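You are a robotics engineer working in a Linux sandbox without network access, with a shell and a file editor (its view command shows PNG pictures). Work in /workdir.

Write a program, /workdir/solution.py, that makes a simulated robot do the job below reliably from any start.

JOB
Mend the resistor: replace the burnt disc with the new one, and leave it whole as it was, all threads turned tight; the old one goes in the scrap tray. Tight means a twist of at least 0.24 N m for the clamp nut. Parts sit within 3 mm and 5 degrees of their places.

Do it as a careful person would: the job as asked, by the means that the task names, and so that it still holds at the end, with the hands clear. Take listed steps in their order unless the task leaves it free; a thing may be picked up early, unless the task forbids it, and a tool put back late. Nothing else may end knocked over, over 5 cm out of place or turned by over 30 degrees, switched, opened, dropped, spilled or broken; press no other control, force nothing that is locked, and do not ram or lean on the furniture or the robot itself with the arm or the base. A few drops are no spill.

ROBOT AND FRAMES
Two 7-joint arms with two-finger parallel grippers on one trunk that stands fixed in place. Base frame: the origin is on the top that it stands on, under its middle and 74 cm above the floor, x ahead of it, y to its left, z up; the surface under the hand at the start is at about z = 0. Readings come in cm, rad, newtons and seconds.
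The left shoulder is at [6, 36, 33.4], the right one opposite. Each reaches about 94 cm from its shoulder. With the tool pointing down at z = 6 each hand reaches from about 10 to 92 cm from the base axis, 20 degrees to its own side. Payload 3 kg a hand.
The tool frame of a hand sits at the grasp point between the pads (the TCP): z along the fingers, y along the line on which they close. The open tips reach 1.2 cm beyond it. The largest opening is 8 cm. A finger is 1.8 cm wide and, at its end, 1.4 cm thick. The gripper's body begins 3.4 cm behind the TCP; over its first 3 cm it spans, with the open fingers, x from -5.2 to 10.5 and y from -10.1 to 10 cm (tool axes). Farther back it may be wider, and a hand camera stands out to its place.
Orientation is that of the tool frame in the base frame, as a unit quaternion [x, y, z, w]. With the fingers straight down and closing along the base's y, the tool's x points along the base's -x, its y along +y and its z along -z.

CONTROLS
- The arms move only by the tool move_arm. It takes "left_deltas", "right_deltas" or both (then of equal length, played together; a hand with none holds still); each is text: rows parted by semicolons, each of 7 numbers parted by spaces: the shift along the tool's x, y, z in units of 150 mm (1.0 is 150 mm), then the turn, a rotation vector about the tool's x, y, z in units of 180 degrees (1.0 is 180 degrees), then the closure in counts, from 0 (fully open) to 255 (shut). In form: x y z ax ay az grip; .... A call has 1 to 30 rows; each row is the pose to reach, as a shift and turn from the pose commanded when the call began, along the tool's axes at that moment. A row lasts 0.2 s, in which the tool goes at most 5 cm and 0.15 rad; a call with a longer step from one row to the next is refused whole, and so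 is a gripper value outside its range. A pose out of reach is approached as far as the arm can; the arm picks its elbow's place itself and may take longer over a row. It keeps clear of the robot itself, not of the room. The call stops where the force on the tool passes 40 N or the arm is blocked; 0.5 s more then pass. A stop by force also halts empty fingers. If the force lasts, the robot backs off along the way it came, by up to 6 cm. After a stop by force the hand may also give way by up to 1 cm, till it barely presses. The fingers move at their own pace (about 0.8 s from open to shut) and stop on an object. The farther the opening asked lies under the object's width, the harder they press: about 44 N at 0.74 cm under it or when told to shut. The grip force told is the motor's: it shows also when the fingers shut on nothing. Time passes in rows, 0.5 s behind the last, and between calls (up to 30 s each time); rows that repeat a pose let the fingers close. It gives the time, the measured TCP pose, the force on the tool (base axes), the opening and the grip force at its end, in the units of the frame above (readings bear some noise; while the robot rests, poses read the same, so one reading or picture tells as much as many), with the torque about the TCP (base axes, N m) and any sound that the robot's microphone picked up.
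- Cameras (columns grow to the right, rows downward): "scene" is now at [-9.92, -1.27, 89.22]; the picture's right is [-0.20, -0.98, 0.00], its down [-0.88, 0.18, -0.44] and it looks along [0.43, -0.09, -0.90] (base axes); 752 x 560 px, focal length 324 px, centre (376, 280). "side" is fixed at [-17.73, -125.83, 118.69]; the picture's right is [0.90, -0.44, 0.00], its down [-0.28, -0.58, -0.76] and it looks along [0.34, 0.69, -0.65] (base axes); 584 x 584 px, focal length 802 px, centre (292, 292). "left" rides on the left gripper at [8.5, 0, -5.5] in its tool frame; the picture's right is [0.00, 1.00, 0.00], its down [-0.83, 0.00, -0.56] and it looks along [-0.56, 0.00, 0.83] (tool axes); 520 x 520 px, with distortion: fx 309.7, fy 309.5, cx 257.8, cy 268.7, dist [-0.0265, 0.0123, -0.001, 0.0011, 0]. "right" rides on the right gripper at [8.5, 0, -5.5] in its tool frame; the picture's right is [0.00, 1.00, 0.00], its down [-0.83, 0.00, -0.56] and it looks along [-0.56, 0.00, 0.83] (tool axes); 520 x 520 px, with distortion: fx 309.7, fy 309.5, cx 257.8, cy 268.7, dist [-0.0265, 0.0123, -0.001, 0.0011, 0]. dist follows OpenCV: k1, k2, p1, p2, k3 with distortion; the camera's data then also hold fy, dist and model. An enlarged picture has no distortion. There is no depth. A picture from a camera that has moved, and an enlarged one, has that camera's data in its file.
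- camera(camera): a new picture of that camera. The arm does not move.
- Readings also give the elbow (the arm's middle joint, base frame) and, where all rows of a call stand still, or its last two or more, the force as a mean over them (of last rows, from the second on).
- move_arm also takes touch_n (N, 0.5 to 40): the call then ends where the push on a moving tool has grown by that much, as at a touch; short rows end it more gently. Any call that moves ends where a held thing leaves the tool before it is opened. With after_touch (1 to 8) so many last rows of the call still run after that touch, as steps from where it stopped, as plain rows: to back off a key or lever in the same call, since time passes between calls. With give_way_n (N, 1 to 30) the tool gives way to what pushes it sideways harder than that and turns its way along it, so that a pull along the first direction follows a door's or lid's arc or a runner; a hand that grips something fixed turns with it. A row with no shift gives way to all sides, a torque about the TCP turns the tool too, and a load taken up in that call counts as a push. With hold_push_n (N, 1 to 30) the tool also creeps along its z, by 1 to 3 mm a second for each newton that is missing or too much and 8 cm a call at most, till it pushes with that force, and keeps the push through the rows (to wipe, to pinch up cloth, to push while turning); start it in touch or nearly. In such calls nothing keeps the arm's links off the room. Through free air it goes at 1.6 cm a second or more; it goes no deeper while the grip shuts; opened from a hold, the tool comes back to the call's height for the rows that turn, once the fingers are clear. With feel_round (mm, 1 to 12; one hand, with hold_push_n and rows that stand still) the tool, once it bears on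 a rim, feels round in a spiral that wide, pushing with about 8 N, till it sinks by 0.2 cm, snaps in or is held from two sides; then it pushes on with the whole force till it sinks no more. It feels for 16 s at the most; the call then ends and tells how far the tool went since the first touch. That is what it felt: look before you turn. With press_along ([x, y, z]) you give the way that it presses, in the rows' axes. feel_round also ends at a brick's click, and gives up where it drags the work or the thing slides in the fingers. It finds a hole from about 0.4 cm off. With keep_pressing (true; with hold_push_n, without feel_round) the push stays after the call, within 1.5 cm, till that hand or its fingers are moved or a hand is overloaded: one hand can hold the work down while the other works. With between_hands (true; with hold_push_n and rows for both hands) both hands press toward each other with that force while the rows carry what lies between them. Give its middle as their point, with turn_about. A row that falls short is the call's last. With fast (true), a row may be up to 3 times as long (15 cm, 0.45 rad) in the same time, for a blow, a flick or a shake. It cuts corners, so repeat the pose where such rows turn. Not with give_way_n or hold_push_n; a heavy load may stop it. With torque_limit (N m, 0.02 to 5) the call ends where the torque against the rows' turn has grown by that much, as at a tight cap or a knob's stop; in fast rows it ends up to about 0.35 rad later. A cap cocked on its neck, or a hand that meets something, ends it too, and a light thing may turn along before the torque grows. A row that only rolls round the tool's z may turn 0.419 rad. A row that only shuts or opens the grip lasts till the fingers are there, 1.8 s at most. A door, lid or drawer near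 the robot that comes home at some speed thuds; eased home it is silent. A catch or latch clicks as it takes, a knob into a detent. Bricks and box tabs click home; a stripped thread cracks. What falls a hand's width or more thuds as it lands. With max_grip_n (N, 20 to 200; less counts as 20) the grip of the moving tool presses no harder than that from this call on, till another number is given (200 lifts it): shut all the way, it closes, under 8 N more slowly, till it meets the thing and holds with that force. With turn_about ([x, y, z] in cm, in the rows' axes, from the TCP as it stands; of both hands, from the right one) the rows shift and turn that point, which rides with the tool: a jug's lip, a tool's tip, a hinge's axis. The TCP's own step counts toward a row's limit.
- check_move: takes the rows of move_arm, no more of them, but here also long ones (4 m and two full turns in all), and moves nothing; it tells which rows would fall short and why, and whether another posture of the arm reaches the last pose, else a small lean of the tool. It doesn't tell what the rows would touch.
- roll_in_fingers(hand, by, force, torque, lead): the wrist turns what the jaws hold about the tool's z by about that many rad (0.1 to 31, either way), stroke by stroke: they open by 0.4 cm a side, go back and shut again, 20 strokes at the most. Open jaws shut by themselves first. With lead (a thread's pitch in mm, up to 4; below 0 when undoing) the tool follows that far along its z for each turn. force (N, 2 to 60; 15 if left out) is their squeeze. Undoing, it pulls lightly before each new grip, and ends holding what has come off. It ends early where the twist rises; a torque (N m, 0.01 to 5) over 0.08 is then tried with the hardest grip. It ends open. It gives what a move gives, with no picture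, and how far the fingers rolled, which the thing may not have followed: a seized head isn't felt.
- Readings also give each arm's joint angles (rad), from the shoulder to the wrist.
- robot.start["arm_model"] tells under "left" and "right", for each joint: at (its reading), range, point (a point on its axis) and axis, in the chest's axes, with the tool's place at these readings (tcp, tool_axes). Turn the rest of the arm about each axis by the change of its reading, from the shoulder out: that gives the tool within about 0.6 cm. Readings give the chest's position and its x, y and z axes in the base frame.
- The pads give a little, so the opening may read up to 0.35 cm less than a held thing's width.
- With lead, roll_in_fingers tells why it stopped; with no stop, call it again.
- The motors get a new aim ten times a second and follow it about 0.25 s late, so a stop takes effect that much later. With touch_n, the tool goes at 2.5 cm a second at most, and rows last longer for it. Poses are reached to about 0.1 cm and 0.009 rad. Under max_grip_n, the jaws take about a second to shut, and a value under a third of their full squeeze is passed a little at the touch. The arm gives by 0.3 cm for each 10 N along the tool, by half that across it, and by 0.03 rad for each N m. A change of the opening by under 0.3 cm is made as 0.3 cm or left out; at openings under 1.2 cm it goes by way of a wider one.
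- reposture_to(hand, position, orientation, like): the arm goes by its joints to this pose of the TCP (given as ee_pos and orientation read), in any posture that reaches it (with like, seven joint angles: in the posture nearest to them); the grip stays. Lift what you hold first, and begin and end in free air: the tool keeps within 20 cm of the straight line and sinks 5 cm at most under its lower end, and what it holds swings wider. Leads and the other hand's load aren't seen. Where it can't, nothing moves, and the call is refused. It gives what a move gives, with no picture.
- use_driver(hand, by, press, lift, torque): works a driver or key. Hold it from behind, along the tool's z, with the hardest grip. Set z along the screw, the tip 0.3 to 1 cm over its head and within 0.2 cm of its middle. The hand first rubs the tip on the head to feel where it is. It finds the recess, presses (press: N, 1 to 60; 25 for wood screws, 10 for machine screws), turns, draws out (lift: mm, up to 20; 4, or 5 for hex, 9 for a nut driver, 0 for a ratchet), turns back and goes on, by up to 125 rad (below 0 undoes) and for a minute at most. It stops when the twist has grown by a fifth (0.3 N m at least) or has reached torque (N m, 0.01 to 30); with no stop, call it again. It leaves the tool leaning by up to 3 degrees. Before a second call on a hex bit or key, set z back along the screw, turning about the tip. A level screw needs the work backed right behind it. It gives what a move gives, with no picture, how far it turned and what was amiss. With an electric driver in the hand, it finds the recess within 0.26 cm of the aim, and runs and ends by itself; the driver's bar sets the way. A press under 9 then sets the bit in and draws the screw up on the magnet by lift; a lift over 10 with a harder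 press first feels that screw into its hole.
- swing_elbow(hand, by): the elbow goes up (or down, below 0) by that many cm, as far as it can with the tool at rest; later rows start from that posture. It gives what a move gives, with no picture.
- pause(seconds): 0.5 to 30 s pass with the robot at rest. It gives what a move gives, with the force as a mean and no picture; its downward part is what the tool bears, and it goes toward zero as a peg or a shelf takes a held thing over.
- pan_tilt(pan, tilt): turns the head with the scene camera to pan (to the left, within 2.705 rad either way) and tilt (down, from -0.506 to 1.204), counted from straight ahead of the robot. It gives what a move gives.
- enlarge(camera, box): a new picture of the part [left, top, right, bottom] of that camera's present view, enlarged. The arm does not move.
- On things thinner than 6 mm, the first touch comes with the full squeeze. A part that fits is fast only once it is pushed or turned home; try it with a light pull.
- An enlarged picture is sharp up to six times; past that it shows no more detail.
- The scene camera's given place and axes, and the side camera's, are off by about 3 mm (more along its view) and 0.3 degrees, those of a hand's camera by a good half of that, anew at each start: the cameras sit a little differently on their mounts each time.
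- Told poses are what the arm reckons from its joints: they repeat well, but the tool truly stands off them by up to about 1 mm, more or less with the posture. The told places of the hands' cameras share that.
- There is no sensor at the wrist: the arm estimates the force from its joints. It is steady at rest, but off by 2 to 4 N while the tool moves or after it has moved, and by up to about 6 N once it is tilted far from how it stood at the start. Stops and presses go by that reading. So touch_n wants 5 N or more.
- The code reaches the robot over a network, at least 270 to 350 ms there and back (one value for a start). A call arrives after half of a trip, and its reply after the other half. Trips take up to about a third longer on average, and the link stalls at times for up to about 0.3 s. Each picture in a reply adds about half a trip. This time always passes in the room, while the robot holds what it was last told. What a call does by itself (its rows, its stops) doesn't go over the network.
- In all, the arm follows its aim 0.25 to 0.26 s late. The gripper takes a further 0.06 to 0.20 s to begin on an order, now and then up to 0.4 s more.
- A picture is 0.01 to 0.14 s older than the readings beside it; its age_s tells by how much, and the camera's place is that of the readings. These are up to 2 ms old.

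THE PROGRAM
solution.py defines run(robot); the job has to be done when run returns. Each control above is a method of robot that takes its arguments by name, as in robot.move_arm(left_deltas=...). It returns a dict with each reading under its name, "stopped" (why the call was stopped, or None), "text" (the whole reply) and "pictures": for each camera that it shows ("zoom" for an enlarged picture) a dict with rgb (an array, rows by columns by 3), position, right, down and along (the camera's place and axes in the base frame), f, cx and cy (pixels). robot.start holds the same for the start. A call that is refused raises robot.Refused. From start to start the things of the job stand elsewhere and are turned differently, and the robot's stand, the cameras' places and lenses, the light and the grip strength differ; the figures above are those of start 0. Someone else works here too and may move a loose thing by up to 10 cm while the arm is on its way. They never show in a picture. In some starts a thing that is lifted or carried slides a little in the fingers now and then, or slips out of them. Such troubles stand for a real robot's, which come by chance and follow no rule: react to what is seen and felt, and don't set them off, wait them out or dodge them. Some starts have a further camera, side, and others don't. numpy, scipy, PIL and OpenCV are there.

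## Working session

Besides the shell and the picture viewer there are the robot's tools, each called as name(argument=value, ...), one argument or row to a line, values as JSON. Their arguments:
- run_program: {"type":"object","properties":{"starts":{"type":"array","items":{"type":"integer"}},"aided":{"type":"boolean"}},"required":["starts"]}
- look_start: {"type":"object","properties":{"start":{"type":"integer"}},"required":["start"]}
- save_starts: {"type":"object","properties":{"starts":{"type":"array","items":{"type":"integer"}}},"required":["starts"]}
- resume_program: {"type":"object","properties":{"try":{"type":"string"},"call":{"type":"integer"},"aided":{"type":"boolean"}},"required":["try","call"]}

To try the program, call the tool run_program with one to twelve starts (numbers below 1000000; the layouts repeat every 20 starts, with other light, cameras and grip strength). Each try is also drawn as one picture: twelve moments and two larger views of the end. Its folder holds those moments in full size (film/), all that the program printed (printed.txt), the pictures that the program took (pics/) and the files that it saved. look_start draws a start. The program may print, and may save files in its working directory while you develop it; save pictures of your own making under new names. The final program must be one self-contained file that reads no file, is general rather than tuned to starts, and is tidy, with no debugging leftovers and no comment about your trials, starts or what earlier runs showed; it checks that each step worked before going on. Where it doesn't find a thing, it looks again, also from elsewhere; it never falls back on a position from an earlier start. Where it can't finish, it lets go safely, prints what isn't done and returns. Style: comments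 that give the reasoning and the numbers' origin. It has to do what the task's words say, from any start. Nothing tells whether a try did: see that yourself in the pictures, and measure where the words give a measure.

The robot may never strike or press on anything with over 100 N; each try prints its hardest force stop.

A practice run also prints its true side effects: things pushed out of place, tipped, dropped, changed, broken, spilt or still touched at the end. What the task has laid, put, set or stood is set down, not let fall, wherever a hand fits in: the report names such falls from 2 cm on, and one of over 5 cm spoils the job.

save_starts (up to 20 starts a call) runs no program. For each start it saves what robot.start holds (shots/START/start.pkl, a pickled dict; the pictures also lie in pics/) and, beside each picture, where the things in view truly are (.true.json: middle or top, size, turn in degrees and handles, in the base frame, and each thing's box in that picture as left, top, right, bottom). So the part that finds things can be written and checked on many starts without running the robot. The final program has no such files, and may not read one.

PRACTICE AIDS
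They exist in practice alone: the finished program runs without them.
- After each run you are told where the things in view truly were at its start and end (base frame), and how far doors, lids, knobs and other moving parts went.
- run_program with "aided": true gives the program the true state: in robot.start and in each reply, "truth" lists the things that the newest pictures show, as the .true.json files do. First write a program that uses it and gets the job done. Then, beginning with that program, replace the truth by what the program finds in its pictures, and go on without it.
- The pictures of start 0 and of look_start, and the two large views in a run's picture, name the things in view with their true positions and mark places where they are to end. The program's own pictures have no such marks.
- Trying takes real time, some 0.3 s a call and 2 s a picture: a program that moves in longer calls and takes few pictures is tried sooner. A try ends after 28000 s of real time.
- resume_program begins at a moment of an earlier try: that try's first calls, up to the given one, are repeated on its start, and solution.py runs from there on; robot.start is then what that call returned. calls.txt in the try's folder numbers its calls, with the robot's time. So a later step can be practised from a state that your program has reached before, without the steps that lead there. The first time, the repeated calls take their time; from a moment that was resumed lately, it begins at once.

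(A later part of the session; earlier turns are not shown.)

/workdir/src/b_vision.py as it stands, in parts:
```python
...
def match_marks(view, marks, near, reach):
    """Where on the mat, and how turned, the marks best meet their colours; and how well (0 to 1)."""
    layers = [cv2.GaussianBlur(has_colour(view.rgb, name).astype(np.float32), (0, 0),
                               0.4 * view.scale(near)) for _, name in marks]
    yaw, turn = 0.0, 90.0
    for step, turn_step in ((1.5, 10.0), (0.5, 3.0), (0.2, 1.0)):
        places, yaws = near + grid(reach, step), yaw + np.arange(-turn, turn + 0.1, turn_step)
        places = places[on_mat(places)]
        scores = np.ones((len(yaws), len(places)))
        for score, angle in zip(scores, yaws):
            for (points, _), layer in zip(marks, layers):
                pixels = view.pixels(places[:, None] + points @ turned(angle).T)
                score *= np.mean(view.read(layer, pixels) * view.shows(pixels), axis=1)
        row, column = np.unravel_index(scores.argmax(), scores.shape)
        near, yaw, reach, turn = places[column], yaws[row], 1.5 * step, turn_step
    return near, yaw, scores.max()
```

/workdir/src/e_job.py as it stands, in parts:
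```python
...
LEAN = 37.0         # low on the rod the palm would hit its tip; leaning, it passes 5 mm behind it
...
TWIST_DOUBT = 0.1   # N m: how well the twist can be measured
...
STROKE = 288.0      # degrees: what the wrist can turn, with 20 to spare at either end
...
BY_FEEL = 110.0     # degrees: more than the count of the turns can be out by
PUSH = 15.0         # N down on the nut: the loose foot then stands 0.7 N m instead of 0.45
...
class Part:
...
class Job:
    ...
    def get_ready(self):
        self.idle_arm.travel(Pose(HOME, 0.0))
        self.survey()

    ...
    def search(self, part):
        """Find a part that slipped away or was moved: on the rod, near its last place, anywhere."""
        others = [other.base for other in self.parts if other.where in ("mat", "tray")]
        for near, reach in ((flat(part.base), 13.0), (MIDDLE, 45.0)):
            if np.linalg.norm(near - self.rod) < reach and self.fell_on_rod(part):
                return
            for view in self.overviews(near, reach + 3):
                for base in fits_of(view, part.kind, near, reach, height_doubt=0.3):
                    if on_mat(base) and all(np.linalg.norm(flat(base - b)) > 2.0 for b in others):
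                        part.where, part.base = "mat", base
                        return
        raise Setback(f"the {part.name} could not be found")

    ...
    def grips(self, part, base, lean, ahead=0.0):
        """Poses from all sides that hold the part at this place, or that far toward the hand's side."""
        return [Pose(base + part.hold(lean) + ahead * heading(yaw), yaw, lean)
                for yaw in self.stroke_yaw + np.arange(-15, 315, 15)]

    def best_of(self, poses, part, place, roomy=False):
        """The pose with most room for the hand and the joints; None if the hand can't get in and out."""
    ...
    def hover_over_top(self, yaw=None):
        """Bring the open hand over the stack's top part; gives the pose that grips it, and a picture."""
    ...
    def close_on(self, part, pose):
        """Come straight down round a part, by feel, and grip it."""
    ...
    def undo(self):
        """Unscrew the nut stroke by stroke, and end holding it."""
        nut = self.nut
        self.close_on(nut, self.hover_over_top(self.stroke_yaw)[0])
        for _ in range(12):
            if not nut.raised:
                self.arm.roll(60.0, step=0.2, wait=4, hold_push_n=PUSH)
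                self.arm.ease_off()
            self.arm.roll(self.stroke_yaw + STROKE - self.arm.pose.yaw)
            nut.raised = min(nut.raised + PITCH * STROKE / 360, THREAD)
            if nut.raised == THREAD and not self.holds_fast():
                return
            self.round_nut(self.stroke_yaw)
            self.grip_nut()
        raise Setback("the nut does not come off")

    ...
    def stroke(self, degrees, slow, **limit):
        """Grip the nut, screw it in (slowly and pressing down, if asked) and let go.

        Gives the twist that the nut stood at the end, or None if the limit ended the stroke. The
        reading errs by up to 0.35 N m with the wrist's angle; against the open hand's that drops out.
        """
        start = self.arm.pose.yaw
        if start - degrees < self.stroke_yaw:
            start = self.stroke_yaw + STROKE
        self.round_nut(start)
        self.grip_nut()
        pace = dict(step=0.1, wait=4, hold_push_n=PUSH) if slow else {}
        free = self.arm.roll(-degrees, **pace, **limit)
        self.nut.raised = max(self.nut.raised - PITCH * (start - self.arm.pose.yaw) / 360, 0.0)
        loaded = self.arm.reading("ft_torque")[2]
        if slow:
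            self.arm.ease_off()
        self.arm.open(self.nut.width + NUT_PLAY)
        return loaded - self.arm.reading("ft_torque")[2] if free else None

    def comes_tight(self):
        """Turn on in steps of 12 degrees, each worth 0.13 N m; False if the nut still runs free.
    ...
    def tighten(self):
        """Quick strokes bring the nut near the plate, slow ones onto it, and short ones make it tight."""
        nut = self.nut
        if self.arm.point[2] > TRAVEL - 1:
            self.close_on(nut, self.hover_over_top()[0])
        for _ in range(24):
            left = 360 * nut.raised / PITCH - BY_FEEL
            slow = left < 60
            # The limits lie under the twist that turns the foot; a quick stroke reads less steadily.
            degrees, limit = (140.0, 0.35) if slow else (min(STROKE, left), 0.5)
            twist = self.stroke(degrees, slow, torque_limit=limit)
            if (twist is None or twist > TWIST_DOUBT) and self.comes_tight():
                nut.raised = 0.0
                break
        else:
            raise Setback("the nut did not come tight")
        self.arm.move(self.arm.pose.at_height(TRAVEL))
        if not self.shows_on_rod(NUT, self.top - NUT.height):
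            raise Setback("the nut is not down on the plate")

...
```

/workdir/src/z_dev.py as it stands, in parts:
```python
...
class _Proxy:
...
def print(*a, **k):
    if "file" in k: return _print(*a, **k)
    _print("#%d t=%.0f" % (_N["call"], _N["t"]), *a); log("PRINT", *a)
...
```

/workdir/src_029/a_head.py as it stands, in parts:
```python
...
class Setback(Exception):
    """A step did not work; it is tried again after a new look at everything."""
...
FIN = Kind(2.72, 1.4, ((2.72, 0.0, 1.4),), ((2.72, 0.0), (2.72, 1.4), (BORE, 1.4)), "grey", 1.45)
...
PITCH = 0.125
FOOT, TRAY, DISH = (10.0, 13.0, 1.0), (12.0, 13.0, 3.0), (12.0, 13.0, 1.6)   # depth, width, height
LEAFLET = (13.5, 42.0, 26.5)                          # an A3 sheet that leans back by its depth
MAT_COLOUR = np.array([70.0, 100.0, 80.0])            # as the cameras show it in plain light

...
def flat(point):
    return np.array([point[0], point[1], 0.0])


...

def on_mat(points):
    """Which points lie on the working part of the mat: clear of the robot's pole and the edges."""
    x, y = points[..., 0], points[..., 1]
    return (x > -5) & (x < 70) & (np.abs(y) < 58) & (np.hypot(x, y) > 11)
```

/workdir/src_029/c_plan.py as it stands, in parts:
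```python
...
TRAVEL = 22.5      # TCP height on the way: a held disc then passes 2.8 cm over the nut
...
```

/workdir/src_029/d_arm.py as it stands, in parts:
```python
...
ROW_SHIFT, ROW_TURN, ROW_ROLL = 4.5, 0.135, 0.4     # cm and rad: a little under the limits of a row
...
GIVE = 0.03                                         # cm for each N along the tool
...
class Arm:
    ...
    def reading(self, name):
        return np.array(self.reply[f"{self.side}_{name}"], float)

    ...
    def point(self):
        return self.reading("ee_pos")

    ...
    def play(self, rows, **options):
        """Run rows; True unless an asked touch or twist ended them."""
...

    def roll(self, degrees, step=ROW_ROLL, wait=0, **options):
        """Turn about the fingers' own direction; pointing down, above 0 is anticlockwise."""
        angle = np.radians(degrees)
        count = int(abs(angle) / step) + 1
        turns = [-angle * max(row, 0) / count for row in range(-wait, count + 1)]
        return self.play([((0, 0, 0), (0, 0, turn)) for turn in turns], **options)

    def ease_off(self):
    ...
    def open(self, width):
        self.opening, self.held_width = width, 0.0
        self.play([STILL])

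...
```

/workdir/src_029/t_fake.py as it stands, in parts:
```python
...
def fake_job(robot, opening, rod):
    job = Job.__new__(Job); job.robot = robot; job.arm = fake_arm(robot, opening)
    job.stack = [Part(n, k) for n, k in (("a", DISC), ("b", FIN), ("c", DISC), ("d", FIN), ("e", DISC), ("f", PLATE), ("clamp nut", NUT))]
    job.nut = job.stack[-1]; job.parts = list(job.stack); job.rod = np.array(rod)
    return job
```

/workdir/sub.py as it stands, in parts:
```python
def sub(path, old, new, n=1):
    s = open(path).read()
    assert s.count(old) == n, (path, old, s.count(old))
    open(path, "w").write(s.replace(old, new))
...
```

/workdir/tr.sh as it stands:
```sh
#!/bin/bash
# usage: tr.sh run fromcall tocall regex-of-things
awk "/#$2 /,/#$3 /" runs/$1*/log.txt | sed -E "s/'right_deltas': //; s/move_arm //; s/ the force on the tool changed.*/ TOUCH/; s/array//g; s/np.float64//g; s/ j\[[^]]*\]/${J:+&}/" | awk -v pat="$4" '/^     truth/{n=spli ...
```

```bash
cd /workdir && J=1 W=250 ./tr.sh 031_start35 14 40 "clamp nut|6.1]" 2>/dev/null; echo; J=1 W=250 ./tr.sh 031_start33 16 24 "clamp nut|6.1]" 2>/dev/null;  echo; J=1 W=250 ./tr.sh 031_start34 236 243 "clamp nut|6.1]" 2>/dev/null
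```

```text
  #14 enlarge {'camera': 'right', 'box': [148, 176, 366, 393]} 
        T; blue disc [31.0, -0.5, 6.1] -90.0 t0; clamp nut [31.0, -0.5, 16.5] -90.0 t0
     fits [([31.023, -0.493, -0.005], (0.91)), ([31.557, -1.029, 0.001], (0.42))]
     refine [31.006, -0.474, 0.0] [0.0, 0.0, 1.0] 0.52
   rod [31.023, -0.493, 0.0]
close_on(clamp nut, Pose(point=([31.02, -0.49, 17.25]), yaw=(-51.16004259083949), lean=0.0))
  #15 29.5 {'1 rows'} p[30.99, -0.51, 22.48] F[-1.5, -1.0, 0.4] Tz -0.19 w4.7 j[-0.24 -0.47  1.21  2.54  0.59  0.86  1.42]  
  #16 32.5 {'2 rows', 'touch_n': 6.0} p[31.06, -0.49, 17.32] F[-2.5, -0.9, 1.3] Tz -0.03 w4.7 j[-0.45 -0.35  1.46  2.58  0.56  0.68  1.44]  
  #17 34.4 {'1 rows'} p[31.02, -0.52, 17.31] F[-4.8, -2.1, 3.6] Tz -0.15 w3.22 j[-0.45 -0.35  1.46  2.58  0.56  0.68  1.44]  
  #18 37.5 {'11 rows', 'hold_push_n': 15.0} p[31.02, -0.51, 17.32] F[-5.6, -4.4, 14.8] Tz -0.04 w3.2 j[-0.29 -0.18  1.28  2.6   0.29  0.61  0.6 ]  
        T; blue disc [31.0, -0.5, 6.1] -90.0 t0; clamp nut [31.0, -0.5, 16.6] -29.0 t0
  #19 38.6 {'1 rows'} p[30.98, -0.5, 17.32] F[1.7, 4.8, -5.4] Tz -0.04 w3.2 j[-0.29 -0.18  1.28  2.6   0.29  0.61  0.6 ]  
  #20 41.7 {'11 rows'} p[31.14, -0.57, 17.41] F[0.9, -2.1, -1.6] Tz -0.08 w3.2 j[ 0.25 -0.08  0.72  2.61  0.1   0.59 -3.25]  
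        T; blue disc [31.2, -0.6, 6.1] -86.0 t0; clamp nut [31.1, -0.6, 16.6] -161.0 t0
  #21 46.4 {'14 rows'} p[31.07, -0.62, 17.44] F[-1.9, 0.6, 0.7] Tz -0.23 w4.2 j[-0.25 -0.17  1.24  2.6   0.28  0.61  1.66]  
        T; blue disc [31.2, -0.6, 6.1] -86.0 t0; clamp nut [31.2, -0.6, 16.6] -161.0 t0
  #22 47.5 {'1 rows'} p[30.97, -0.39, 17.41] F[-1.9, -0.5, -0.4] Tz -0.14 w4.2 j[-0.25 -0.16  1.24  2.6   0.27  0.61  1.65]  
  #23 48.8 {'1 rows'} p[31.01, -0.36, 17.42] F[-1.1, 1.1, 0.4] Tz -0.17 w3.2 j[-0.25 -0.16  1.24  2.6   0.26  0.61  1.66]  
  #24 52.5 {'14 rows'} p[30.98, -0.09, 17.59] F[-3.3, 5.0, 4.1] Tz -0.07 w3.2 j[ 0.31 -0.07  0.66  2.6   0.09  0.59 -3.24]  
        T; clamp nut [30.8, -0.3, 16.8] 127.0 t1
  #25 57.4 {'14 rows'} p[30.99, -0.35, 17.39] F[-3.5, -1.8, -0.2] Tz -0.16 w4.19 j[-0.04 -0.1   1.01  2.6   0.15  0.6   1.75]  
        T; blue disc [30.8, -0.1, 6.1] -85.0 t0; clamp nut [30.8, -0.1, 16.7] 127.0 t0
  #26 58.4 {'1 rows'} p[31.01, -0.49, 17.39] F[-3.0, -1.7, 0.4] Tz -0.16 w4.19 j[-0.03 -0.11  1.01  2.61  0.16  0.59  1.73]  
  #27 60.2 {'1 rows'} p[31.07, -0.47, 17.41] F[0.7, 1.3, 0.7] Tz -0.14 w3.19 j[-0.04 -0.1   1.01  2.61  0.15  0.6   1.74]  
  #28 63.9 {'14 rows'} p[30.93, -0.79, 17.58] F[-6.0, -8.4, 6.3] Tz -0.12 w3.19 j[ 0.4  -0.08  0.57  2.62  0.07  0.59 -3.23]  
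        T; clamp nut [31.1, -0.4, 16.9] 55.0 t1
  #29 68.7 {'14 rows'} p[30.99, -0.55, 17.47] F[-1.2, -1.4, 1.9] Tz -0.07 w4.19 j[ 0.15 -0.09  0.83  2.61  0.1   0.6   1.78]  
        T; blue disc [31.2, -0.7, 6.1] -81.0 t0; clamp nut [31.2, -0.7, 16.8] 56.0 t0
  #30 69.7 {'1 rows'} p[31.06, -0.47, 17.47] F[-1.8, -0.5, 1.7] Tz -0.14 w4.19 j[ 0.15 -0.09  0.82  2.61  0.11  0.59  1.76]  
  #31 71.6 {'1 rows'} p[31.03, -0.5, 17.46] F[-3.5, -1.9, 1.1] Tz -0.07 w3.19 j[ 0.15 -0.09  0.82  2.61  0.12  0.59  1.76]  
  #32 75.3 {'14 rows'} p[30.99, -0.35, 17.6] F[-3.8, 2.5, 3.4] Tz -0.11 w3.19 j[ 0.49 -0.07  0.47  2.61  0.06  0.59 -3.23]  
        T; blue disc [30.8, -0.5, 6.1] -84.0 t0; clamp nut [30.8, -0.6, 17.0] -15.0 t0
  #33 80.0 {'14 rows'} p[31.06, -0.53, 17.52] F[-1.3, 0.0, 0.0] Tz -0.05 w4.19 j[ 0.25 -0.08  0.71  2.61  0.1   0.6   1.78]  
        T; blue disc [30.8, -0.5, 6.1] -84.0 t0; clamp nut [30.8, -0.5, 16.9] -15.0 t0
  #34 81.1 {'1 rows'} p[31.05, -0.41, 17.65] F[-1.8, -2.4, 1.0] Tz -0.16 w4.19 j[ 0.25 -0.08  0.72  2.61  0.09  0.59  1.78]  
  #35 82.3 {'1 rows'} p[30.93, -0.49, 17.55] F[-5.4, -4.8, 0.5] Tz -0.19 w3.19 j[ 0.26 -0.08  0.72  2.61  0.1   0.59  1.78]  
        T; blue disc [30.9, -0.5, 6.1] -84.0 t0; clamp nut [30.9, -0.5, 16.9] -15.0 t0
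  #36 86.2 {'14 rows'} p[30.87, -0.47, 17.67] F[-5.4, 1.3, -0.2] Tz -0.25 w3.19 j[ 0.56 -0.07  0.41  2.61  0.04  0.6  -3.21]  
        T; blue disc [30.9, -0.4, 6.1] -84.0 t0; clamp nut [30.9, -0.4, 17.0] -87.0 t0
  #37 90.1 {'14 rows'} p[31.0, -0.47, 17.68] F[-1.4, 1.0, 1.5] Tz -0.13 w4.19 j[ 0.31 -0.08  0.66  2.61  0.08  0.59  1.8 ]  
  #38 91.2 {'1 rows'} p[31.0, -0.43, 17.65] F[-2.4, -0.8, 0.2] Tz -0.14 w4.19 j[ 0.31 -0.08  0.66  2.6   0.09  0.6   1.78]  
  #39 92.4 {'1 rows'} p[30.98, -0.54, 17.68] F[-2.5, -2.9, -0.2] Tz -0.09 w3.19 j[ 0.31 -0.08  0.65  2.61  0.09  0.6   1.78]  
  #40 96.1 {'14 rows'} p[30.9, -0.56, 17.76] F[-5.8, -3.8, 3.9] Tz -0.1 w3.19 j[ 0.59 -0.07  0.37  2.61  0.06  0.6  -3.23]  

  #16 33.0 {'2 rows', 'touch_n': 6.0} p[26.01, 4.46, 17.24] F[0.0, 0.2, 2.1] Tz -0.06 w4.71 j[-0.42 -0.24  1.57  2.54  0.41  0.65  1.55]  
        T; blue disc [26.0, 4.5, 6.1] -90.0 t0; clamp nut [26.0, 4.5, 16.5] -90.0 t0
  #17 34.8 {'1 rows'} p[26.0, 4.47, 17.24] F[2.3, 3.0, 1.9] Tz 0.01 w3.3 j[-0.42 -0.24  1.57  2.54  0.41  0.65  1.55]  
  #18 37.8 {'11 rows', 'hold_push_n': 15.0} p[26.02, 4.48, 17.25] F[-1.8, -5.3, 5.9] Tz -0.06 w3.3 j[-0.33 -0.05  1.45  2.55  0.09  0.61  0.73]  
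        T; blue disc [26.0, 4.5, 6.1] -90.0 t0; clamp nut [26.0, 4.5, 16.6] -30.0 t0
  #19 38.9 {'1 rows'} p[25.94, 4.46, 17.29] F[2.0, 3.0, -6.8] Tz -0.14 w3.3 j[-0.31 -0.07  1.43  2.55  0.12  0.61  0.71]  
        T; blue disc [26.0, 4.5, 6.1] -90.0 t0; clamp nut [25.9, 4.5, 16.6] -30.0 t0
  #20 42.0 {'11 rows'} p[25.95, 4.39, 17.33] F[-1.4, -0.9, -2.5] Tz -0.07 w3.3 j[ 0.08 -0.03  1.04  2.56  0.04  0.6  -3.21]  
        T; blue disc [26.0, 4.4, 6.1] -88.0 t0; clamp nut [26.0, 4.4, 16.6] -162.0 t0
  #21 46.5 {'14 rows'} p[25.96, 4.52, 17.42] F[-0.9, 0.5, 1.2] Tz -0.12 w4.29 j[ 0.04 -0.03  1.08  2.55  0.04  0.61  1.83]  
  #22 47.6 {'1 rows'} p[26.0, 4.39, 17.3] F[-0.7, 1.1, 1.7] Tz -0.17 w4.29 j[ 0.04 -0.03  1.08  2.56  0.04  0.6   1.81]  
  #23 49.0 {'1 rows'} p[25.98, 4.38, 17.31] F[-3.3, -0.1, 2.7] Tz -0.18 w3.3 j[ 0.04 -0.03  1.08  2.56  0.04  0.6   1.81]  
  #24 52.7 {'14 rows'} p[25.98, 4.37, 17.39] F[-1.4, -5.9, 4.9] Tz -0.08 w3.3 j[ 0.26 -0.02  0.86  2.55  0.03  0.61 -3.2 ]  

  #236 439.1 {'1 rows'} p[31.05, -0.57, 17.64] F[0.5, 0.6, 0.4] Tz -0.02 w4.28 j[ 0.43 -0.07  0.53  2.61  0.07  0.6   1.81]  
        T; blue disc [30.9, -0.5, 6.1] -91.0 t0; clamp nut [31.0, -0.5, 16.8] -53.0 t0
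   stroke -> -0.02
stroke(288.0, False)
  #237 442.8 {'14 rows'} p[31.06, -0.6, 17.62] F[-0.2, 1.3, 0.3] Tz 0.01 w4.28 j[ 0.66 -0.07  0.3   2.61  0.03  0.6  -3.21]  
  #238 443.8 {'1 rows'} p[30.96, -0.49, 17.62] F[0.1, 0.7, 0.3] Tz 0.02 w4.28 j[ 0.66 -0.07  0.3   2.61  0.03  0.6  -3.2 ]  
  #239 445.0 {'1 rows'} p[31.03, -0.54, 17.59] F[1.3, 0.9, 0.4] Tz -0.06 w3.19 j[ 0.66 -0.07  0.3   2.61  0.04  0.6  -3.2 ]  
        T; blue disc [30.9, -0.5, 6.1] -91.0 t0; clamp nut [31.0, -0.5, 16.8] -52.0 t0
  #240 448.6 {'14 rows', 'torque_limit': 0.5} p[31.01, -0.5, 17.5] F[0.7, 1.2, -0.8] Tz 0.02 w3.19 j[ 0.42 -0.07  0.54  2.6   0.06  0.61  1.82]  
        T; blue disc [31.0, -0.4, 6.1] -94.0 t0; clamp nut [31.0, -0.5, 16.7] 19.0 t0
  #241 449.8 {'1 rows'} p[31.01, -0.51, 17.58] F[-0.7, -1.7, -0.9] Tz -0.09 w4.19 j[ 0.43 -0.07  0.54  2.61  0.07  0.6   1.8 ]  
        T; blue disc [31.0, -0.4, 6.1] -94.0 t0; clamp nut [31.0, -0.4, 16.7] 20.0 t0
   stroke -> 0.11
comes_tight()
stroke(12.0)
  #242 453.4 {'14 rows'} p[30.99, -0.53, 17.57] F[0.1, 0.9, 0.2] Tz -0.06 w4.19 j[ 0.65 -0.07  0.31  2.61  0.04  0.6  -3.21]  
  #243 454.4 {'1 rows'} p[30.99, -0.53, 17.46] F[0.3, 0.9, 0.2] Tz -0.04 w4.19 j[ 0.65 -0.06  0.31  2.61  0.04  0.59 -3.2 ]  
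```

```bash
cd /workdir && cat src/t_check.py; python3 - <<'EOF'
from sub import *
sub(H, '''def on_mat(points):
    """Which points lie on the working part of the mat: clear of the robot's pole and the edges."""
    x, y = points[..., 0], points[..., 1]
    return (x > -5) & (x < 70) & (np.abs(y) < 58) & (np.hypot(x, y) > 11)''',
'''def on_mat(points, radius):
    """Where a thing of this radius can lie: within the mat, and beside the robot's pole."""
    x, y = points[..., 0], points[..., 1]
    return (x > -5) & (x < 70) & (np.abs(y) < 58) & (np.hypot(x, y) > POLE + radius)''')
sub(H, '''MAT_COLOUR =''', '''POLE = 4.0                                            # radius of the head's pole, at the origin
MAT_COLOUR =''')
sub(V, "places = places[on_mat(places)]", "places = places[on_mat(places, FOOT[1] / 2)]")
sub(E, '''                    if on_mat(base) and all(np.linalg.norm(flat(base - b)) > 2.0 for b in others):''',
'''                    taken = any(np.linalg.norm(flat(base - other)) < 2.0 for other in others)
                    if on_mat(base, part.kind.radius) and not taken:''')
sub(A, '''    def roll(self, degrees, step=ROW_ROLL, wait=0, **options):
        """Turn about the fingers' own direction; pointing down, above 0 is anticlockwise."""
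        angle = np.radians(degrees)
        count = int(abs(angle) / step) + 1
        turns = [-angle * max(row, 0) / count for row in range(-wait, count + 1)]
        return self.play([((0, 0, 0), (0, 0, turn)) for turn in turns], **options)
''', '''    def roll(self, degrees, step=ROW_ROLL, push=0.0, **options):
        """Turn about the fingers' own direction; pointing down, above 0 is anticlockwise.

        To push on a held thing meanwhile, the hand aims deeper by what the arm gives under that force.
        """
        angle = np.radians(degrees)
        turns = np.linspace(0, -angle, int(abs(angle) / step) + 2)
        return self.play([((0, 0, GIVE * push), (0, 0, turn)) for turn in (0, *turns)], **options)
''')
sub(E, "self.arm.roll(60.0, step=0.2, wait=4, hold_push_n=PUSH)", "self.arm.roll(60.0, step=0.2, push=PUSH)")
sub(E, "pace = dict(step=0.1, wait=4, hold_push_n=PUSH) if slow else {}", "pace = dict(step=0.1, push=PUSH) if slow else {}")
EOF
cat > src/t_press.py <<'EOF'
def run(robot):
    robot = _Proxy(robot)
    job = fake_job(robot, 4.22, [26.0, 4.43, 0])
    job.nut.raised = PITCH * 110 / 360
    try: job.tighten()
    except AttributeError as e: print("done", e)
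EOF
cat src/a_head.py src/b_vision.py src/c_plan.py src/d_arm.py src/e_job.py src/z_dev.py src/t_fake.py src/t_press.py > solution.py
```

```text
import time
def rows_text(arm, poses):
    point, axes = arm.point, arm.axes
    closure = round(255 * (1 - arm.opening / 8))
    rows = [((pose.point - point) @ axes, Rotation.from_matrix(axes.T @ pose.axes).as_rotvec()) for pose in poses]
    return "; ".join(" ".join(f"{n:.5f}" for n in (*np.divide(shift, 15), *np.divide(turn, np.pi))) + f" {closure}" for shift, turn in rows)
def run(robot):
    arm, idle = Arm(robot, "right"), Arm(robot, "left")
    idle.travel(Pose(HOME, 0.0))
    S = np.array([31, -0.5, 0.])
    arm.travel(Pose(S + UP * 22.5, -6, 37))
    def check(name, poses):
        t = time.time()
        try:
            r = robot.check_move(right_deltas=rows_text(arm, poses))
            print(name, "%.2fs" % (time.time() - t), {k: v for k, v in r.items() if k not in ("text", "pictures", "truth")}, r["text"])
        except robot.Refused as e:
            print(name, "refused", e)
    here = arm.pose
    g = Pose(np.array([12.96, 14.51, 1.65]), 39, 37)
    check("bad spot", [g.at_height(22.5), g, g.at_height(22.5), here])
    check("bad spot, stand off", [g.at(g.point + stand_off(g)).at_height(22.5), g.at(g.point + stand_off(g) + 7 * UP), g, g.at_height(22.5), here])
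    g = Pose(np.array([40, 14.51, 1.65]), 39, 37)
    check("good spot", [g.at_height(22.5), g, g.at_height(22.5), here])
    g = Pose(np.array([40, 14.51, 1.65]), 200, 37)
    check("far turn", [here.toward(g.at_height(22.5), .5), g.at_height(22.5), g, g.at_height(22.5), here.toward(g.at_height(22.5), .5), here])
    g = Pose(np.array([40, 14.51, 1.65]), 300, 37)
    check("too far turn", [here.toward(g.at_height(22.5), .5), g.at_height(22.5), g])
    g = Pose(np.array([140, 14.51, 1.65]), 0, 0)
    check("too far", [g.at_height(22.5), g])
    for yaw in range(-60, 200, 30):
        g = Pose(np.array([28, -29.5, 2.6]), yaw, 30)
        check("tray %d" % yaw, [here.toward(g.at_height(22.5), .5), g.at_height(22.5), g, g.at_height(22.5)])
    print(robot.pause(seconds=0.5)["t"])
```

resume_program(
  try="031_start33",
  call=266,
  aided=true,
)

```text
start 33: the program ran to its end; ended at 595 s after 43 calls; force stops 0; side effects: none; picture: runs/032_start33/film.png
truly, at the start (base frame, cm): blue disc middle [26.0, 4.5, 6.1], turned -90.0 degrees; cooling fin middle [26.0, 4.5, 7.9], turned -90.0 degrees; new disc middle [34.8, 36.5, 1.5], turned -1.0 degrees; cooling fin middle [26.0, 4.5, 11.5], turned -90.0 degrees; blue disc middle [26.0, 4.5, 13.3], turned -90.0 degrees; brass pressure plate middle [26.0, 4.5, 15.0], turned -90.0 degrees; clamp nut middle [26.0, 4.5, 16.5], turned -90.0 degrees; burnt disc middle [26.0, 4.5, 9.7], turned -90.0 degrees; pulse scrap top [28.0, -24.5, 0.4], turned -90.0 degrees; leaflet middle [52.6, -1.1, 13.3], turned -97.0 degrees; spares dish middle [34.8, 36.5, 0.8], turned -91.0 degrees
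truly, at the end (base frame, cm): blue disc middle [25.9, 4.4, 6.1], turned -90.0 degrees; cooling fin middle [25.9, 4.4, 7.9], turned -90.0 degrees; new disc middle [25.9, 4.4, 9.7], turned -4.0 degrees; cooling fin middle [25.9, 4.4, 11.5], turned 75.0 degrees; blue disc middle [25.9, 4.4, 13.3], turned -120.0 degrees; brass pressure plate middle [26.0, 4.4, 15.0], turned 108.0 degrees; clamp nut middle [25.9, 4.4, 16.5], turned 93.0 degrees; burnt disc middle [27.6, -24.9, 1.5], turned -177.0 degrees; pulse scrap top [28.0, -24.5, 0.4], turned -90.0 degrees; resistor foot middle [25.9, 4.4, 8.5], turned -90.0 degrees; leaflet middle [52.6, -1.1, 13.3], turned -97.0 degrees; scrap tray middle [28.0, -24.5, 1.5], turned -90.0 degrees; spares dish middle [34.8, 36.5, 0.8], turned -91.0 degrees
#43 t=594 done 'Arm' object has no attribute 'first_point'
```

```bash
cd /workdir && J=1 W=230 ./tr.sh 032_start33 1 44 "clamp nut|6.1]" 2>/dev/null | sed -E "s/\['stops so far[^]]*\]//"
```

```text
  #1 521.4 {'3 rows'} p[25.81, 4.56, 17.27] F[-0.1, -0.1, 0.2] Tz -0.25 w4.2 j[-0.49  0.33  1.56  2.53 -0.53  0.68 -0.24]  
        T; blue disc [25.9, 4.4, 6.1] -89.0 t0; clamp nut [25.9, 4.4, 16.6] -20.0 t0
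  #2 522.4 {'1 rows'} p[26.2, 4.23, 17.32] F[-0.3, 0.5, -0.3] Tz -0.21 w4.2 j[-0.51  0.33  1.57  2.53 -0.53  0.69 -0.25]  
  #3 524.2 {'1 rows'} p[26.04, 4.23, 17.32] F[-3.8, -0.7, 0.9] Tz -0.23 w3.3 j[-0.51  0.33  1.57  2.53 -0.53  0.69 -0.24]  
        T; clamp nut [26.0, 4.4, 16.6] -21.0 t1
  #4 527.3 {'27 rows', 'torque_limit': 0.35} p[25.92, 4.25, 17.27] F[-4.2, -2.7, 2.7] Tz -0.12 w3.3 j[-0.53  0.24  1.6   2.54 -0.4   0.65  0.05] stopped in row 7 (right hand): the torque grew by the amount asked; the commanded pos
        T; blue disc [25.9, 4.4, 6.1] -89.0 t0; clamp nut [26.0, 4.4, 16.6] -42.0 t0
  #5 528.5 {'1 rows'} p[25.93, 4.25, 17.28] F[-3.3, 0.0, -0.6] Tz -0.13 w3.3 j[-0.53  0.24  1.6   2.54 -0.4   0.65  0.05]  
  #6 529.7 {'1 rows'} p[25.99, 4.26, 17.38] F[-0.8, 0.0, -1.7] Tz -0.17 w4.29 j[-0.54  0.24  1.61  2.54 -0.4   0.65  0.05]  
        T; blue disc [25.9, 4.4, 6.1] -89.0 t0; clamp nut [25.9, 4.4, 16.6] -43.0 t0
comes_tight()
stroke(12.0)
  #7 531.1 {'3 rows'} p[25.99, 4.26, 17.38] F[-0.8, 0.0, -1.7] Tz -0.19 w4.29 j[-0.54  0.24  1.61  2.54 -0.4   0.65  0.05]  
  #8 532.2 {'1 rows'} p[25.96, 4.46, 17.25] F[-0.9, -0.5, -0.7] Tz -0.15 w4.29 j[-0.51  0.23  1.58  2.54 -0.39  0.65  0.05]  
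  #9 534.0 {'1 rows'} p[25.91, 4.46, 17.28] F[-4.5, -1.7, 0.5] Tz -0.13 w3.3 j[-0.51  0.23  1.58  2.54 -0.39  0.65  0.05]  
  #10 535.8 {'5 rows'} p[25.91, 4.48, 17.26] F[-8.6, -11.5, 20.6] Tz -0.07 w3.3 j[-0.51  0.18  1.59  2.54 -0.32  0.63  0.2 ]  
        T; blue disc [25.9, 4.4, 6.1] -89.0 t0; clamp nut [25.9, 4.4, 16.6] -54.0 t0
  #11 536.9 {'1 rows'} p[25.9, 4.41, 17.28] F[-1.9, 3.9, -6.9] Tz -0.03 w3.3 j[-0.53  0.19  1.61  2.55 -0.32  0.62  0.21]  
        T; blue disc [25.9, 4.4, 6.1] -89.0 t0; clamp nut [25.9, 4.3, 16.6] -54.0 t0
  #12 539.0 {'1 rows'} p[25.89, 4.48, 17.25] F[-0.1, 0.2, 0.4] Tz -0.02 w4.29 j[-0.52  0.18  1.6   2.55 -0.32  0.62  0.2 ]  
        T; blue disc [25.9, 4.4, 6.1] -89.0 t0; clamp nut [25.9, 4.4, 16.6] -54.0 t0
   stroke -> -0.05
   comes_tight -> False
stroke(140.0, True)
  #13 541.9 {'10 rows'} p[25.99, 4.45, 17.4] F[-0.2, -1.0, 0.3] Tz -0.11 w4.29 j[-0.48  0.88  1.58  2.46 -1.08  1.05 -2.44]  
  #14 543.0 {'1 rows'} p[26.0, 4.46, 17.35] F[0.2, -0.7, 0.6] Tz -0.13 w4.29 j[-0.48  0.87  1.58  2.46 -1.08  1.05 -2.44]  
  #15 544.5 {'1 rows'} p[25.9, 4.46, 17.34] F[-2.2, 0.8, 0.6] Tz -0.13 w3.3 j[-0.48  0.87  1.58  2.46 -1.08  1.05 -2.43]  
        T; blue disc [25.9, 4.4, 6.1] -89.0 t0; clamp nut [25.9, 4.4, 16.6] -53.0 t0
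  #16 552.6 {'27 rows', 'torque_limit': 0.35} p[25.89, 4.36, 17.26] F[0.1, -1.3, 3.0] Tz -0.01 w3.3 j[-0.5   0.37  1.56  2.52 -0.59  0.71 -0.36] stopped in row 27 (right hand): the torque grew by the amount asked; the commanded po
        T; blue disc [25.9, 4.4, 6.1] -89.0 t0; clamp nut [25.9, 4.4, 16.5] 170.0 t0
  #17 553.9 {'1 rows'} p[25.89, 4.36, 17.26] F[1.4, 1.9, 1.2] Tz 0.0 w3.3 j[-0.5   0.38  1.56  2.52 -0.59  0.71 -0.37]  
  #18 555.2 {'1 rows'} p[25.89, 4.35, 17.35] F[0.1, 0.2, 0.6] Tz -0.01 w4.29 j[-0.51  0.38  1.57  2.52 -0.59  0.71 -0.37]  
comes_tight()
stroke(12.0)
  #19 556.7 {'3 rows'} p[25.89, 4.35, 17.35] F[0.0, 0.1, 0.7] Tz -0.02 w4.29 j[-0.5   0.38  1.57  2.52 -0.59  0.71 -0.37]  
  #20 557.7 {'1 rows'} p[25.96, 4.47, 17.25] F[-0.5, -0.4, 1.0] Tz 0.07 w4.29 j[-0.49  0.37  1.56  2.52 -0.59  0.71 -0.36]  
  #21 559.5 {'1 rows'} p[25.86, 4.44, 17.23] F[-3.4, -0.6, 1.0] Tz 0.01 w3.3 j[-0.49  0.36  1.56  2.52 -0.59  0.7  -0.36]  
  #22 561.4 {'5 rows'} p[25.86, 4.47, 17.2] F[-4.4, -7.9, 16.4] Tz -0.08 w3.3 j[-0.49  0.32  1.56  2.53 -0.52  0.68 -0.2 ]  
        T; blue disc [25.9, 4.4, 6.1] -89.0 t0; clamp nut [25.9, 4.4, 16.5] 159.0 t0
  #23 562.4 {'1 rows'} p[25.86, 4.47, 17.2] F[-2.5, 0.2, 0.6] Tz -0.1 w3.3 j[-0.49  0.31  1.56  2.53 -0.52  0.68 -0.2 ]  
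  #24 563.7 {'1 rows'} p[25.97, 4.48, 17.29] F[0.0, -0.1, 0.2] Tz -0.15 w4.29 j[-0.5   0.31  1.57  2.53 -0.52  0.68 -0.19]  
   stroke -> 0.06999999999999999
   comes_tight -> False
stroke(140.0, True)
  #25 566.4 {'9 rows'} p[25.96, 4.42, 17.24] F[-0.8, 0.3, 0.1] Tz -0.07 w4.29 j[-0.48  0.87  1.58  2.47 -1.09  1.05 -2.44]  
  #26 567.5 {'1 rows'} p[25.99, 4.43, 17.25] F[-0.9, 0.5, 0.1] Tz -0.01 w4.29 j[-0.48  0.87  1.58  2.46 -1.08  1.05 -2.43]  
  #27 568.8 {'1 rows'} p[25.9, 4.46, 17.26] F[-4.4, -0.1, 0.2] Tz 0.1 w3.33 j[-0.48  0.87  1.58  2.46 -1.08  1.05 -2.43]  
  #28 573.2 {'27 rows', 'torque_limit': 0.35} p[26.07, 4.43, 17.12] F[-1.9, 2.3, 0.0] Tz -0.02 w3.18 j[-0.48  0.69  1.55  2.48 -0.94  0.9  -1.5 ] stopped in row 14 (right hand): the torque grew by the amount asked; the commanded p
        T; blue disc [25.9, 4.4, 6.1] -89.0 t0; clamp nut [25.9, 4.4, 16.5] 115.0 t0
  #29 574.3 {'1 rows'} p[26.07, 4.44, 17.12] F[-0.3, -3.3, 2.4] Tz -0.03 w3.18 j[-0.48  0.69  1.55  2.48 -0.94  0.91 -1.5 ]  
  #30 575.6 {'1 rows'} p[26.08, 4.45, 17.12] F[0.3, 0.3, 0.2] Tz -0.07 w4.2 j[-0.48  0.69  1.55  2.48 -0.94  0.91 -1.5 ]  
comes_tight()
stroke(12.0)
  #31 577.0 {'3 rows'} p[26.07, 4.44, 17.12] F[0.3, 0.3, 0.2] Tz -0.09 w4.2 j[-0.48  0.69  1.55  2.48 -0.94  0.91 -1.5 ]  
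  #32 578.1 {'1 rows'} p[26.06, 4.44, 17.24] F[0.4, 0.2, -0.3] Tz -0.1 w4.2 j[-0.48  0.69  1.56  2.48 -0.94  0.91 -1.5 ]  
  #33 579.9 {'1 rows'} p[25.95, 4.44, 17.22] F[-1.9, -3.0, 2.2] Tz -0.29 w3.18 j[-0.48  0.69  1.56  2.48 -0.94  0.91 -1.5 ]  
  #34 581.7 {'5 rows'} p[25.95, 4.42, 17.21] F[-0.2, -4.0, 11.2] Tz 0.33 w3.18 j[-0.49  0.65  1.55  2.49 -0.9   0.88 -1.34]  
        T; blue disc [25.9, 4.4, 6.1] -89.0 t0; clamp nut [25.9, 4.4, 16.5] 105.0 t0
  #35 582.8 {'1 rows'} p[25.95, 4.42, 17.21] F[-0.1, 3.9, 0.2] Tz 0.02 w3.18 j[-0.49  0.64  1.55  2.49 -0.9   0.87 -1.33]  
        T; blue disc [25.9, 4.4, 6.1] -89.0 t0; clamp nut [25.9, 4.4, 16.5] 104.0 t0
  #36 584.5 {'1 rows'} p[25.96, 4.43, 17.21] F[0.2, -0.4, 0.6] Tz 0.02 w4.2 j[-0.48  0.64  1.55  2.49 -0.9   0.88 -1.33]  
   stroke -> 0.31
stroke(12.0)
  #37 585.9 {'3 rows'} p[25.96, 4.43, 17.21] F[0.2, -0.5, 0.4] Tz 0.02 w4.2 j[-0.48  0.64  1.55  2.49 -0.9   0.88 -1.33]  
  #38 587.0 {'1 rows'} p[26.06, 4.43, 17.2] F[-0.4, -0.5, 0.3] Tz -0.11 w4.2 j[-0.48  0.64  1.55  2.49 -0.89  0.87 -1.32]  
  #39 589.0 {'1 rows'} p[26.04, 4.42, 17.2] F[0.7, 0.5, 0.4] Tz -0.21 w3.18 j[-0.48  0.64  1.55  2.49 -0.89  0.88 -1.32]  
  #40 590.8 {'5 rows'} p[26.03, 4.39, 17.19] F[-0.6, -6.1, 15.0] Tz 0.5 w3.18 j[-0.49  0.6   1.55  2.49 -0.86  0.84 -1.16]  
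        T; blue disc [25.9, 4.4, 6.1] -89.0 t0; clamp nut [25.9, 4.4, 16.5] 94.0 t0
  #41 591.9 {'1 rows'} p[26.02, 4.37, 17.21] F[1.0, 2.1, 0.0] Tz -0.14 w3.18 j[-0.49  0.6   1.55  2.5  -0.85  0.84 -1.15]  
        T; blue disc [25.9, 4.4, 6.1] -90.0 t0; clamp nut [25.9, 4.4, 16.5] 93.0 t0
  #42 593.2 {'1 rows'} p[26.02, 4.37, 17.21] F[-0.2, 0.3, 0.0] Tz -0.16 w4.2 j[-0.49  0.6   1.55  2.5  -0.85  0.84 -1.14]  
   stroke -> 0.66
   comes_tight -> True
  #43 594.5 {'2 rows'} p[25.99, 4.41, 22.46] F[1.1, 1.3, 0.6] Tz 0.08 w4.2 j[-0.64  0.64  1.76  2.47 -0.78  0.97 -1.18]  
shows_on_rod(Kind(radius=1.66, height=1.9, drums=((1.0, 0.0, 0.5), (1.66, 0.5, 1.9)), rings=((1.66, 0.5), (1.66, 1.9), (0.41, 1.9)), colour='dark', hold=1.65), 15.6)
PRINT done 'Arm' object has no attribute 'first_point'
```

```bash
cd /workdir && python3 - <<'EOF'
from sub import *
sub(A, '''    def roll(self, degrees, step=ROW_ROLL, push=0.0, **options):
        """Turn about the fingers' own direction; pointing down, above 0 is anticlockwise.

        To push on a held thing meanwhile, the hand aims deeper by what the arm gives under that force.
        """
        angle = np.radians(degrees)
        turns = np.linspace(0, -angle, int(abs(angle) / step) + 2)
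        return self.play([((0, 0, GIVE * push), (0, 0, turn)) for turn in (0, *turns)], **options)

    def ease_off(self):
        """End a downward push, so that the hand does not sink when the fingers open."""
        self.play([((0, 0, -GIVE * max(self.reading("force")[2], 0)), (0, 0, 0))])
''', '''    def roll(self, degrees, step=ROW_ROLL, **options):
        """Turn about the fingers' own direction; pointing down, above 0 is anticlockwise."""
        angle = np.radians(degrees)
        turns = np.linspace(0, -angle, int(abs(angle) / step) + 2)
        return self.play([((0, 0, 0), (0, 0, turn)) for turn in turns], **options)

    def press(self, force):
        """Bear down on what the upright hand holds, by aiming as much deeper as the arm gives."""
        self.play([((0, 0, GIVE * (force - self.reading("force")[2])), (0, 0, 0))])
''')
sub(E, '''                self.arm.roll(60.0, step=0.2, push=PUSH)
                self.arm.ease_off()
''', '''                self.arm.press(PUSH)
                self.arm.roll(60.0, step=0.2)
                self.arm.press(0.0)
''')
sub(E, '''        pace = dict(step=0.1, push=PUSH) if slow else {}
        free = self.arm.roll(-degrees, **pace, **limit)
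''', '''        if slow:
            self.arm.press(PUSH)
        free = self.arm.roll(-degrees, step=0.1 if slow else ROW_ROLL, **limit)
''')
sub(E, '''        if slow:
            self.arm.ease_off()
''', '''        if slow:
            self.arm.press(0.0)      # or the hand would sink when the fingers open
''')
sub(E, '''        if self.arm.point[2] > TRAVEL - 1:
            self.close_on(nut, self.hover_over_top()[0])
        for _ in range(24):
            left = 360 * nut.raised / PITCH - BY_FEEL
            slow = left < 60
            # The limits lie under the twist that turns the foot; a quick stroke reads less steadily.
            degrees, limit = (140.0, 0.35) if slow else (min(STROKE, left), 0.5)
            twist = self.stroke(degrees, slow, torque_limit=limit)
            if (twist is None or twist > TWIST_DOUBT) and self.comes_tight():
                nut.raised = 0.0
                break
        else:
            raise Setback("the nut did not come tight")
''', '''        may_bear = self.arm.point[2] > TRAVEL - 1      # the hand comes back after a setback
        if may_bear:
            self.close_on(nut, self.hover_over_top()[0])
        for _ in range(24):
            if may_bear and self.comes_tight():
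                break
            left = 360 * nut.raised / PITCH - BY_FEEL
            slow = left < 60
            # The limits lie under the twist that turns the foot; a quick stroke reads less steadily.
            degrees, limit = (140.0, 0.35) if slow else (min(STROKE, left), 0.5)
            twist = self.stroke(degrees, slow, torque_limit=limit)
            may_bear = twist is None or twist > TWIST_DOUBT
        else:
            raise Setback("the nut did not come tight")
        nut.raised = 0.0
''')
EOF
cat > src/t_map.py <<'EOF'
def run(robot):
    job = Job(robot); job.get_ready()
    job.dish.centre = np.array([200., 0, 0]); job.new_disc.where = "hand"; job.new_disc.where = "x"
    job.tray.centre = np.array([200., 50, 0])
    part = Part("p", FIN, "mat")
    def code(x, y):
        s = ""
        for lean in (0.0, LEAN):
            s += "#" if job.best_of(job.grips(part, np.array([x, y, 0.]), lean), part, "mat") else "."
        return s
    ys = list(range(28, -29, -4))
    print("     " + " ".join("%3d" % y for y in ys))
    for x in (3, 7, 11, 15):
        print("%3d  " % x + " ".join("%3s" % (code(x, y) if np.hypot(x, y) > 6 else "") for y in ys))
    ys = list(range(56, 30, -4))
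    print("     " + " ".join("%3d" % y for y in ys))
    for x in (16, 20, 26, 34, 42, 50):
        print("%3d  " % x + " ".join("%3s" % code(x, y) for y in ys))
EOF
cat src/a_head.py src/b_vision.py src/c_plan.py src/d_arm.py src/e_job.py src/t_map.py > solution.py
```

```text
(no output)
```

run_program(
  starts=[35],
  aided=true,
)

```text
start 35: the program ran to its end; ended at 1134 s after 2972 calls; force stops 0; side effects: none; picture: runs/033_start35/film.png
truly, at the start (base frame, cm): blue disc middle [31.0, -0.5, 6.1], turned -90.0 degrees; cooling fin middle [31.0, -0.5, 7.9], turned -90.0 degrees; new disc middle [41.3, 26.5, 1.5], turned -1.0 degrees; cooling fin middle [31.0, -0.5, 11.5], turned -90.0 degrees; blue disc middle [31.0, -0.5, 13.3], turned -90.0 degrees; brass pressure plate middle [31.0, -0.5, 15.0], turned -90.0 degrees; clamp nut middle [31.0, -0.5, 16.5], turned -90.0 degrees; burnt disc middle [31.0, -0.5, 9.7], turned -90.0 degrees; pulse scrap top [33.0, -29.5, 0.4], turned -90.0 degrees; leaflet middle [61.9, -7.2, 13.3], turned -89.0 degrees; spares dish middle [41.3, 26.5, 0.8], turned -91.0 degrees
truly, at the end (base frame, cm): blue disc middle [31.0, -0.5, 6.1], turned -90.0 degrees; cooling fin middle [31.0, -0.5, 7.9], turned -90.0 degrees; new disc middle [41.3, 26.5, 1.5], turned -1.0 degrees; cooling fin middle [31.0, -0.5, 11.5], turned -90.0 degrees; blue disc middle [31.0, -0.5, 13.3], turned -90.0 degrees; brass pressure plate middle [31.0, -0.5, 15.0], turned -90.0 degrees; clamp nut middle [31.0, -0.5, 16.5], turned -90.0 degrees; burnt disc middle [31.0, -0.5, 9.7], turned -90.0 degrees; pulse scrap top [33.0, -29.5, 0.4], turned -90.0 degrees
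      28  24  20  16  12   8   4   0  -4  -8 -12 -16 -20 -24 -28
  3   ..  ..  ..  .#  ..  .#              ..  ..  ..  ..  ..  ..
  7   ..  ..  ..  .#  .#  .#  .#  .#  .#  .#  .#  .#  ..  ..  ..
 11   ..  ..  ..  ##  ##  ##  ##  ##  .#  .#  .#  .#  .#  ..  ..
 15   ..  ..  ##  ##  ##  ##  ##  ##  ##  ##  .#  .#  .#  ..  ..
      56  52  48  44  40  36  32
 16   ..  ..  ..  ..  ..  ..  ..
 20   ..  ..  ..  ..  .#  ..  .#
 26   ..  ..  .#  .#  ##  ##  ##
 34   ..  ..  ..  .#  .#  ##  ##
 42   ..  ..  ..  .#  .#  .#  ##
 50   ..  ..  ..  ..  ..  .#  .#
```

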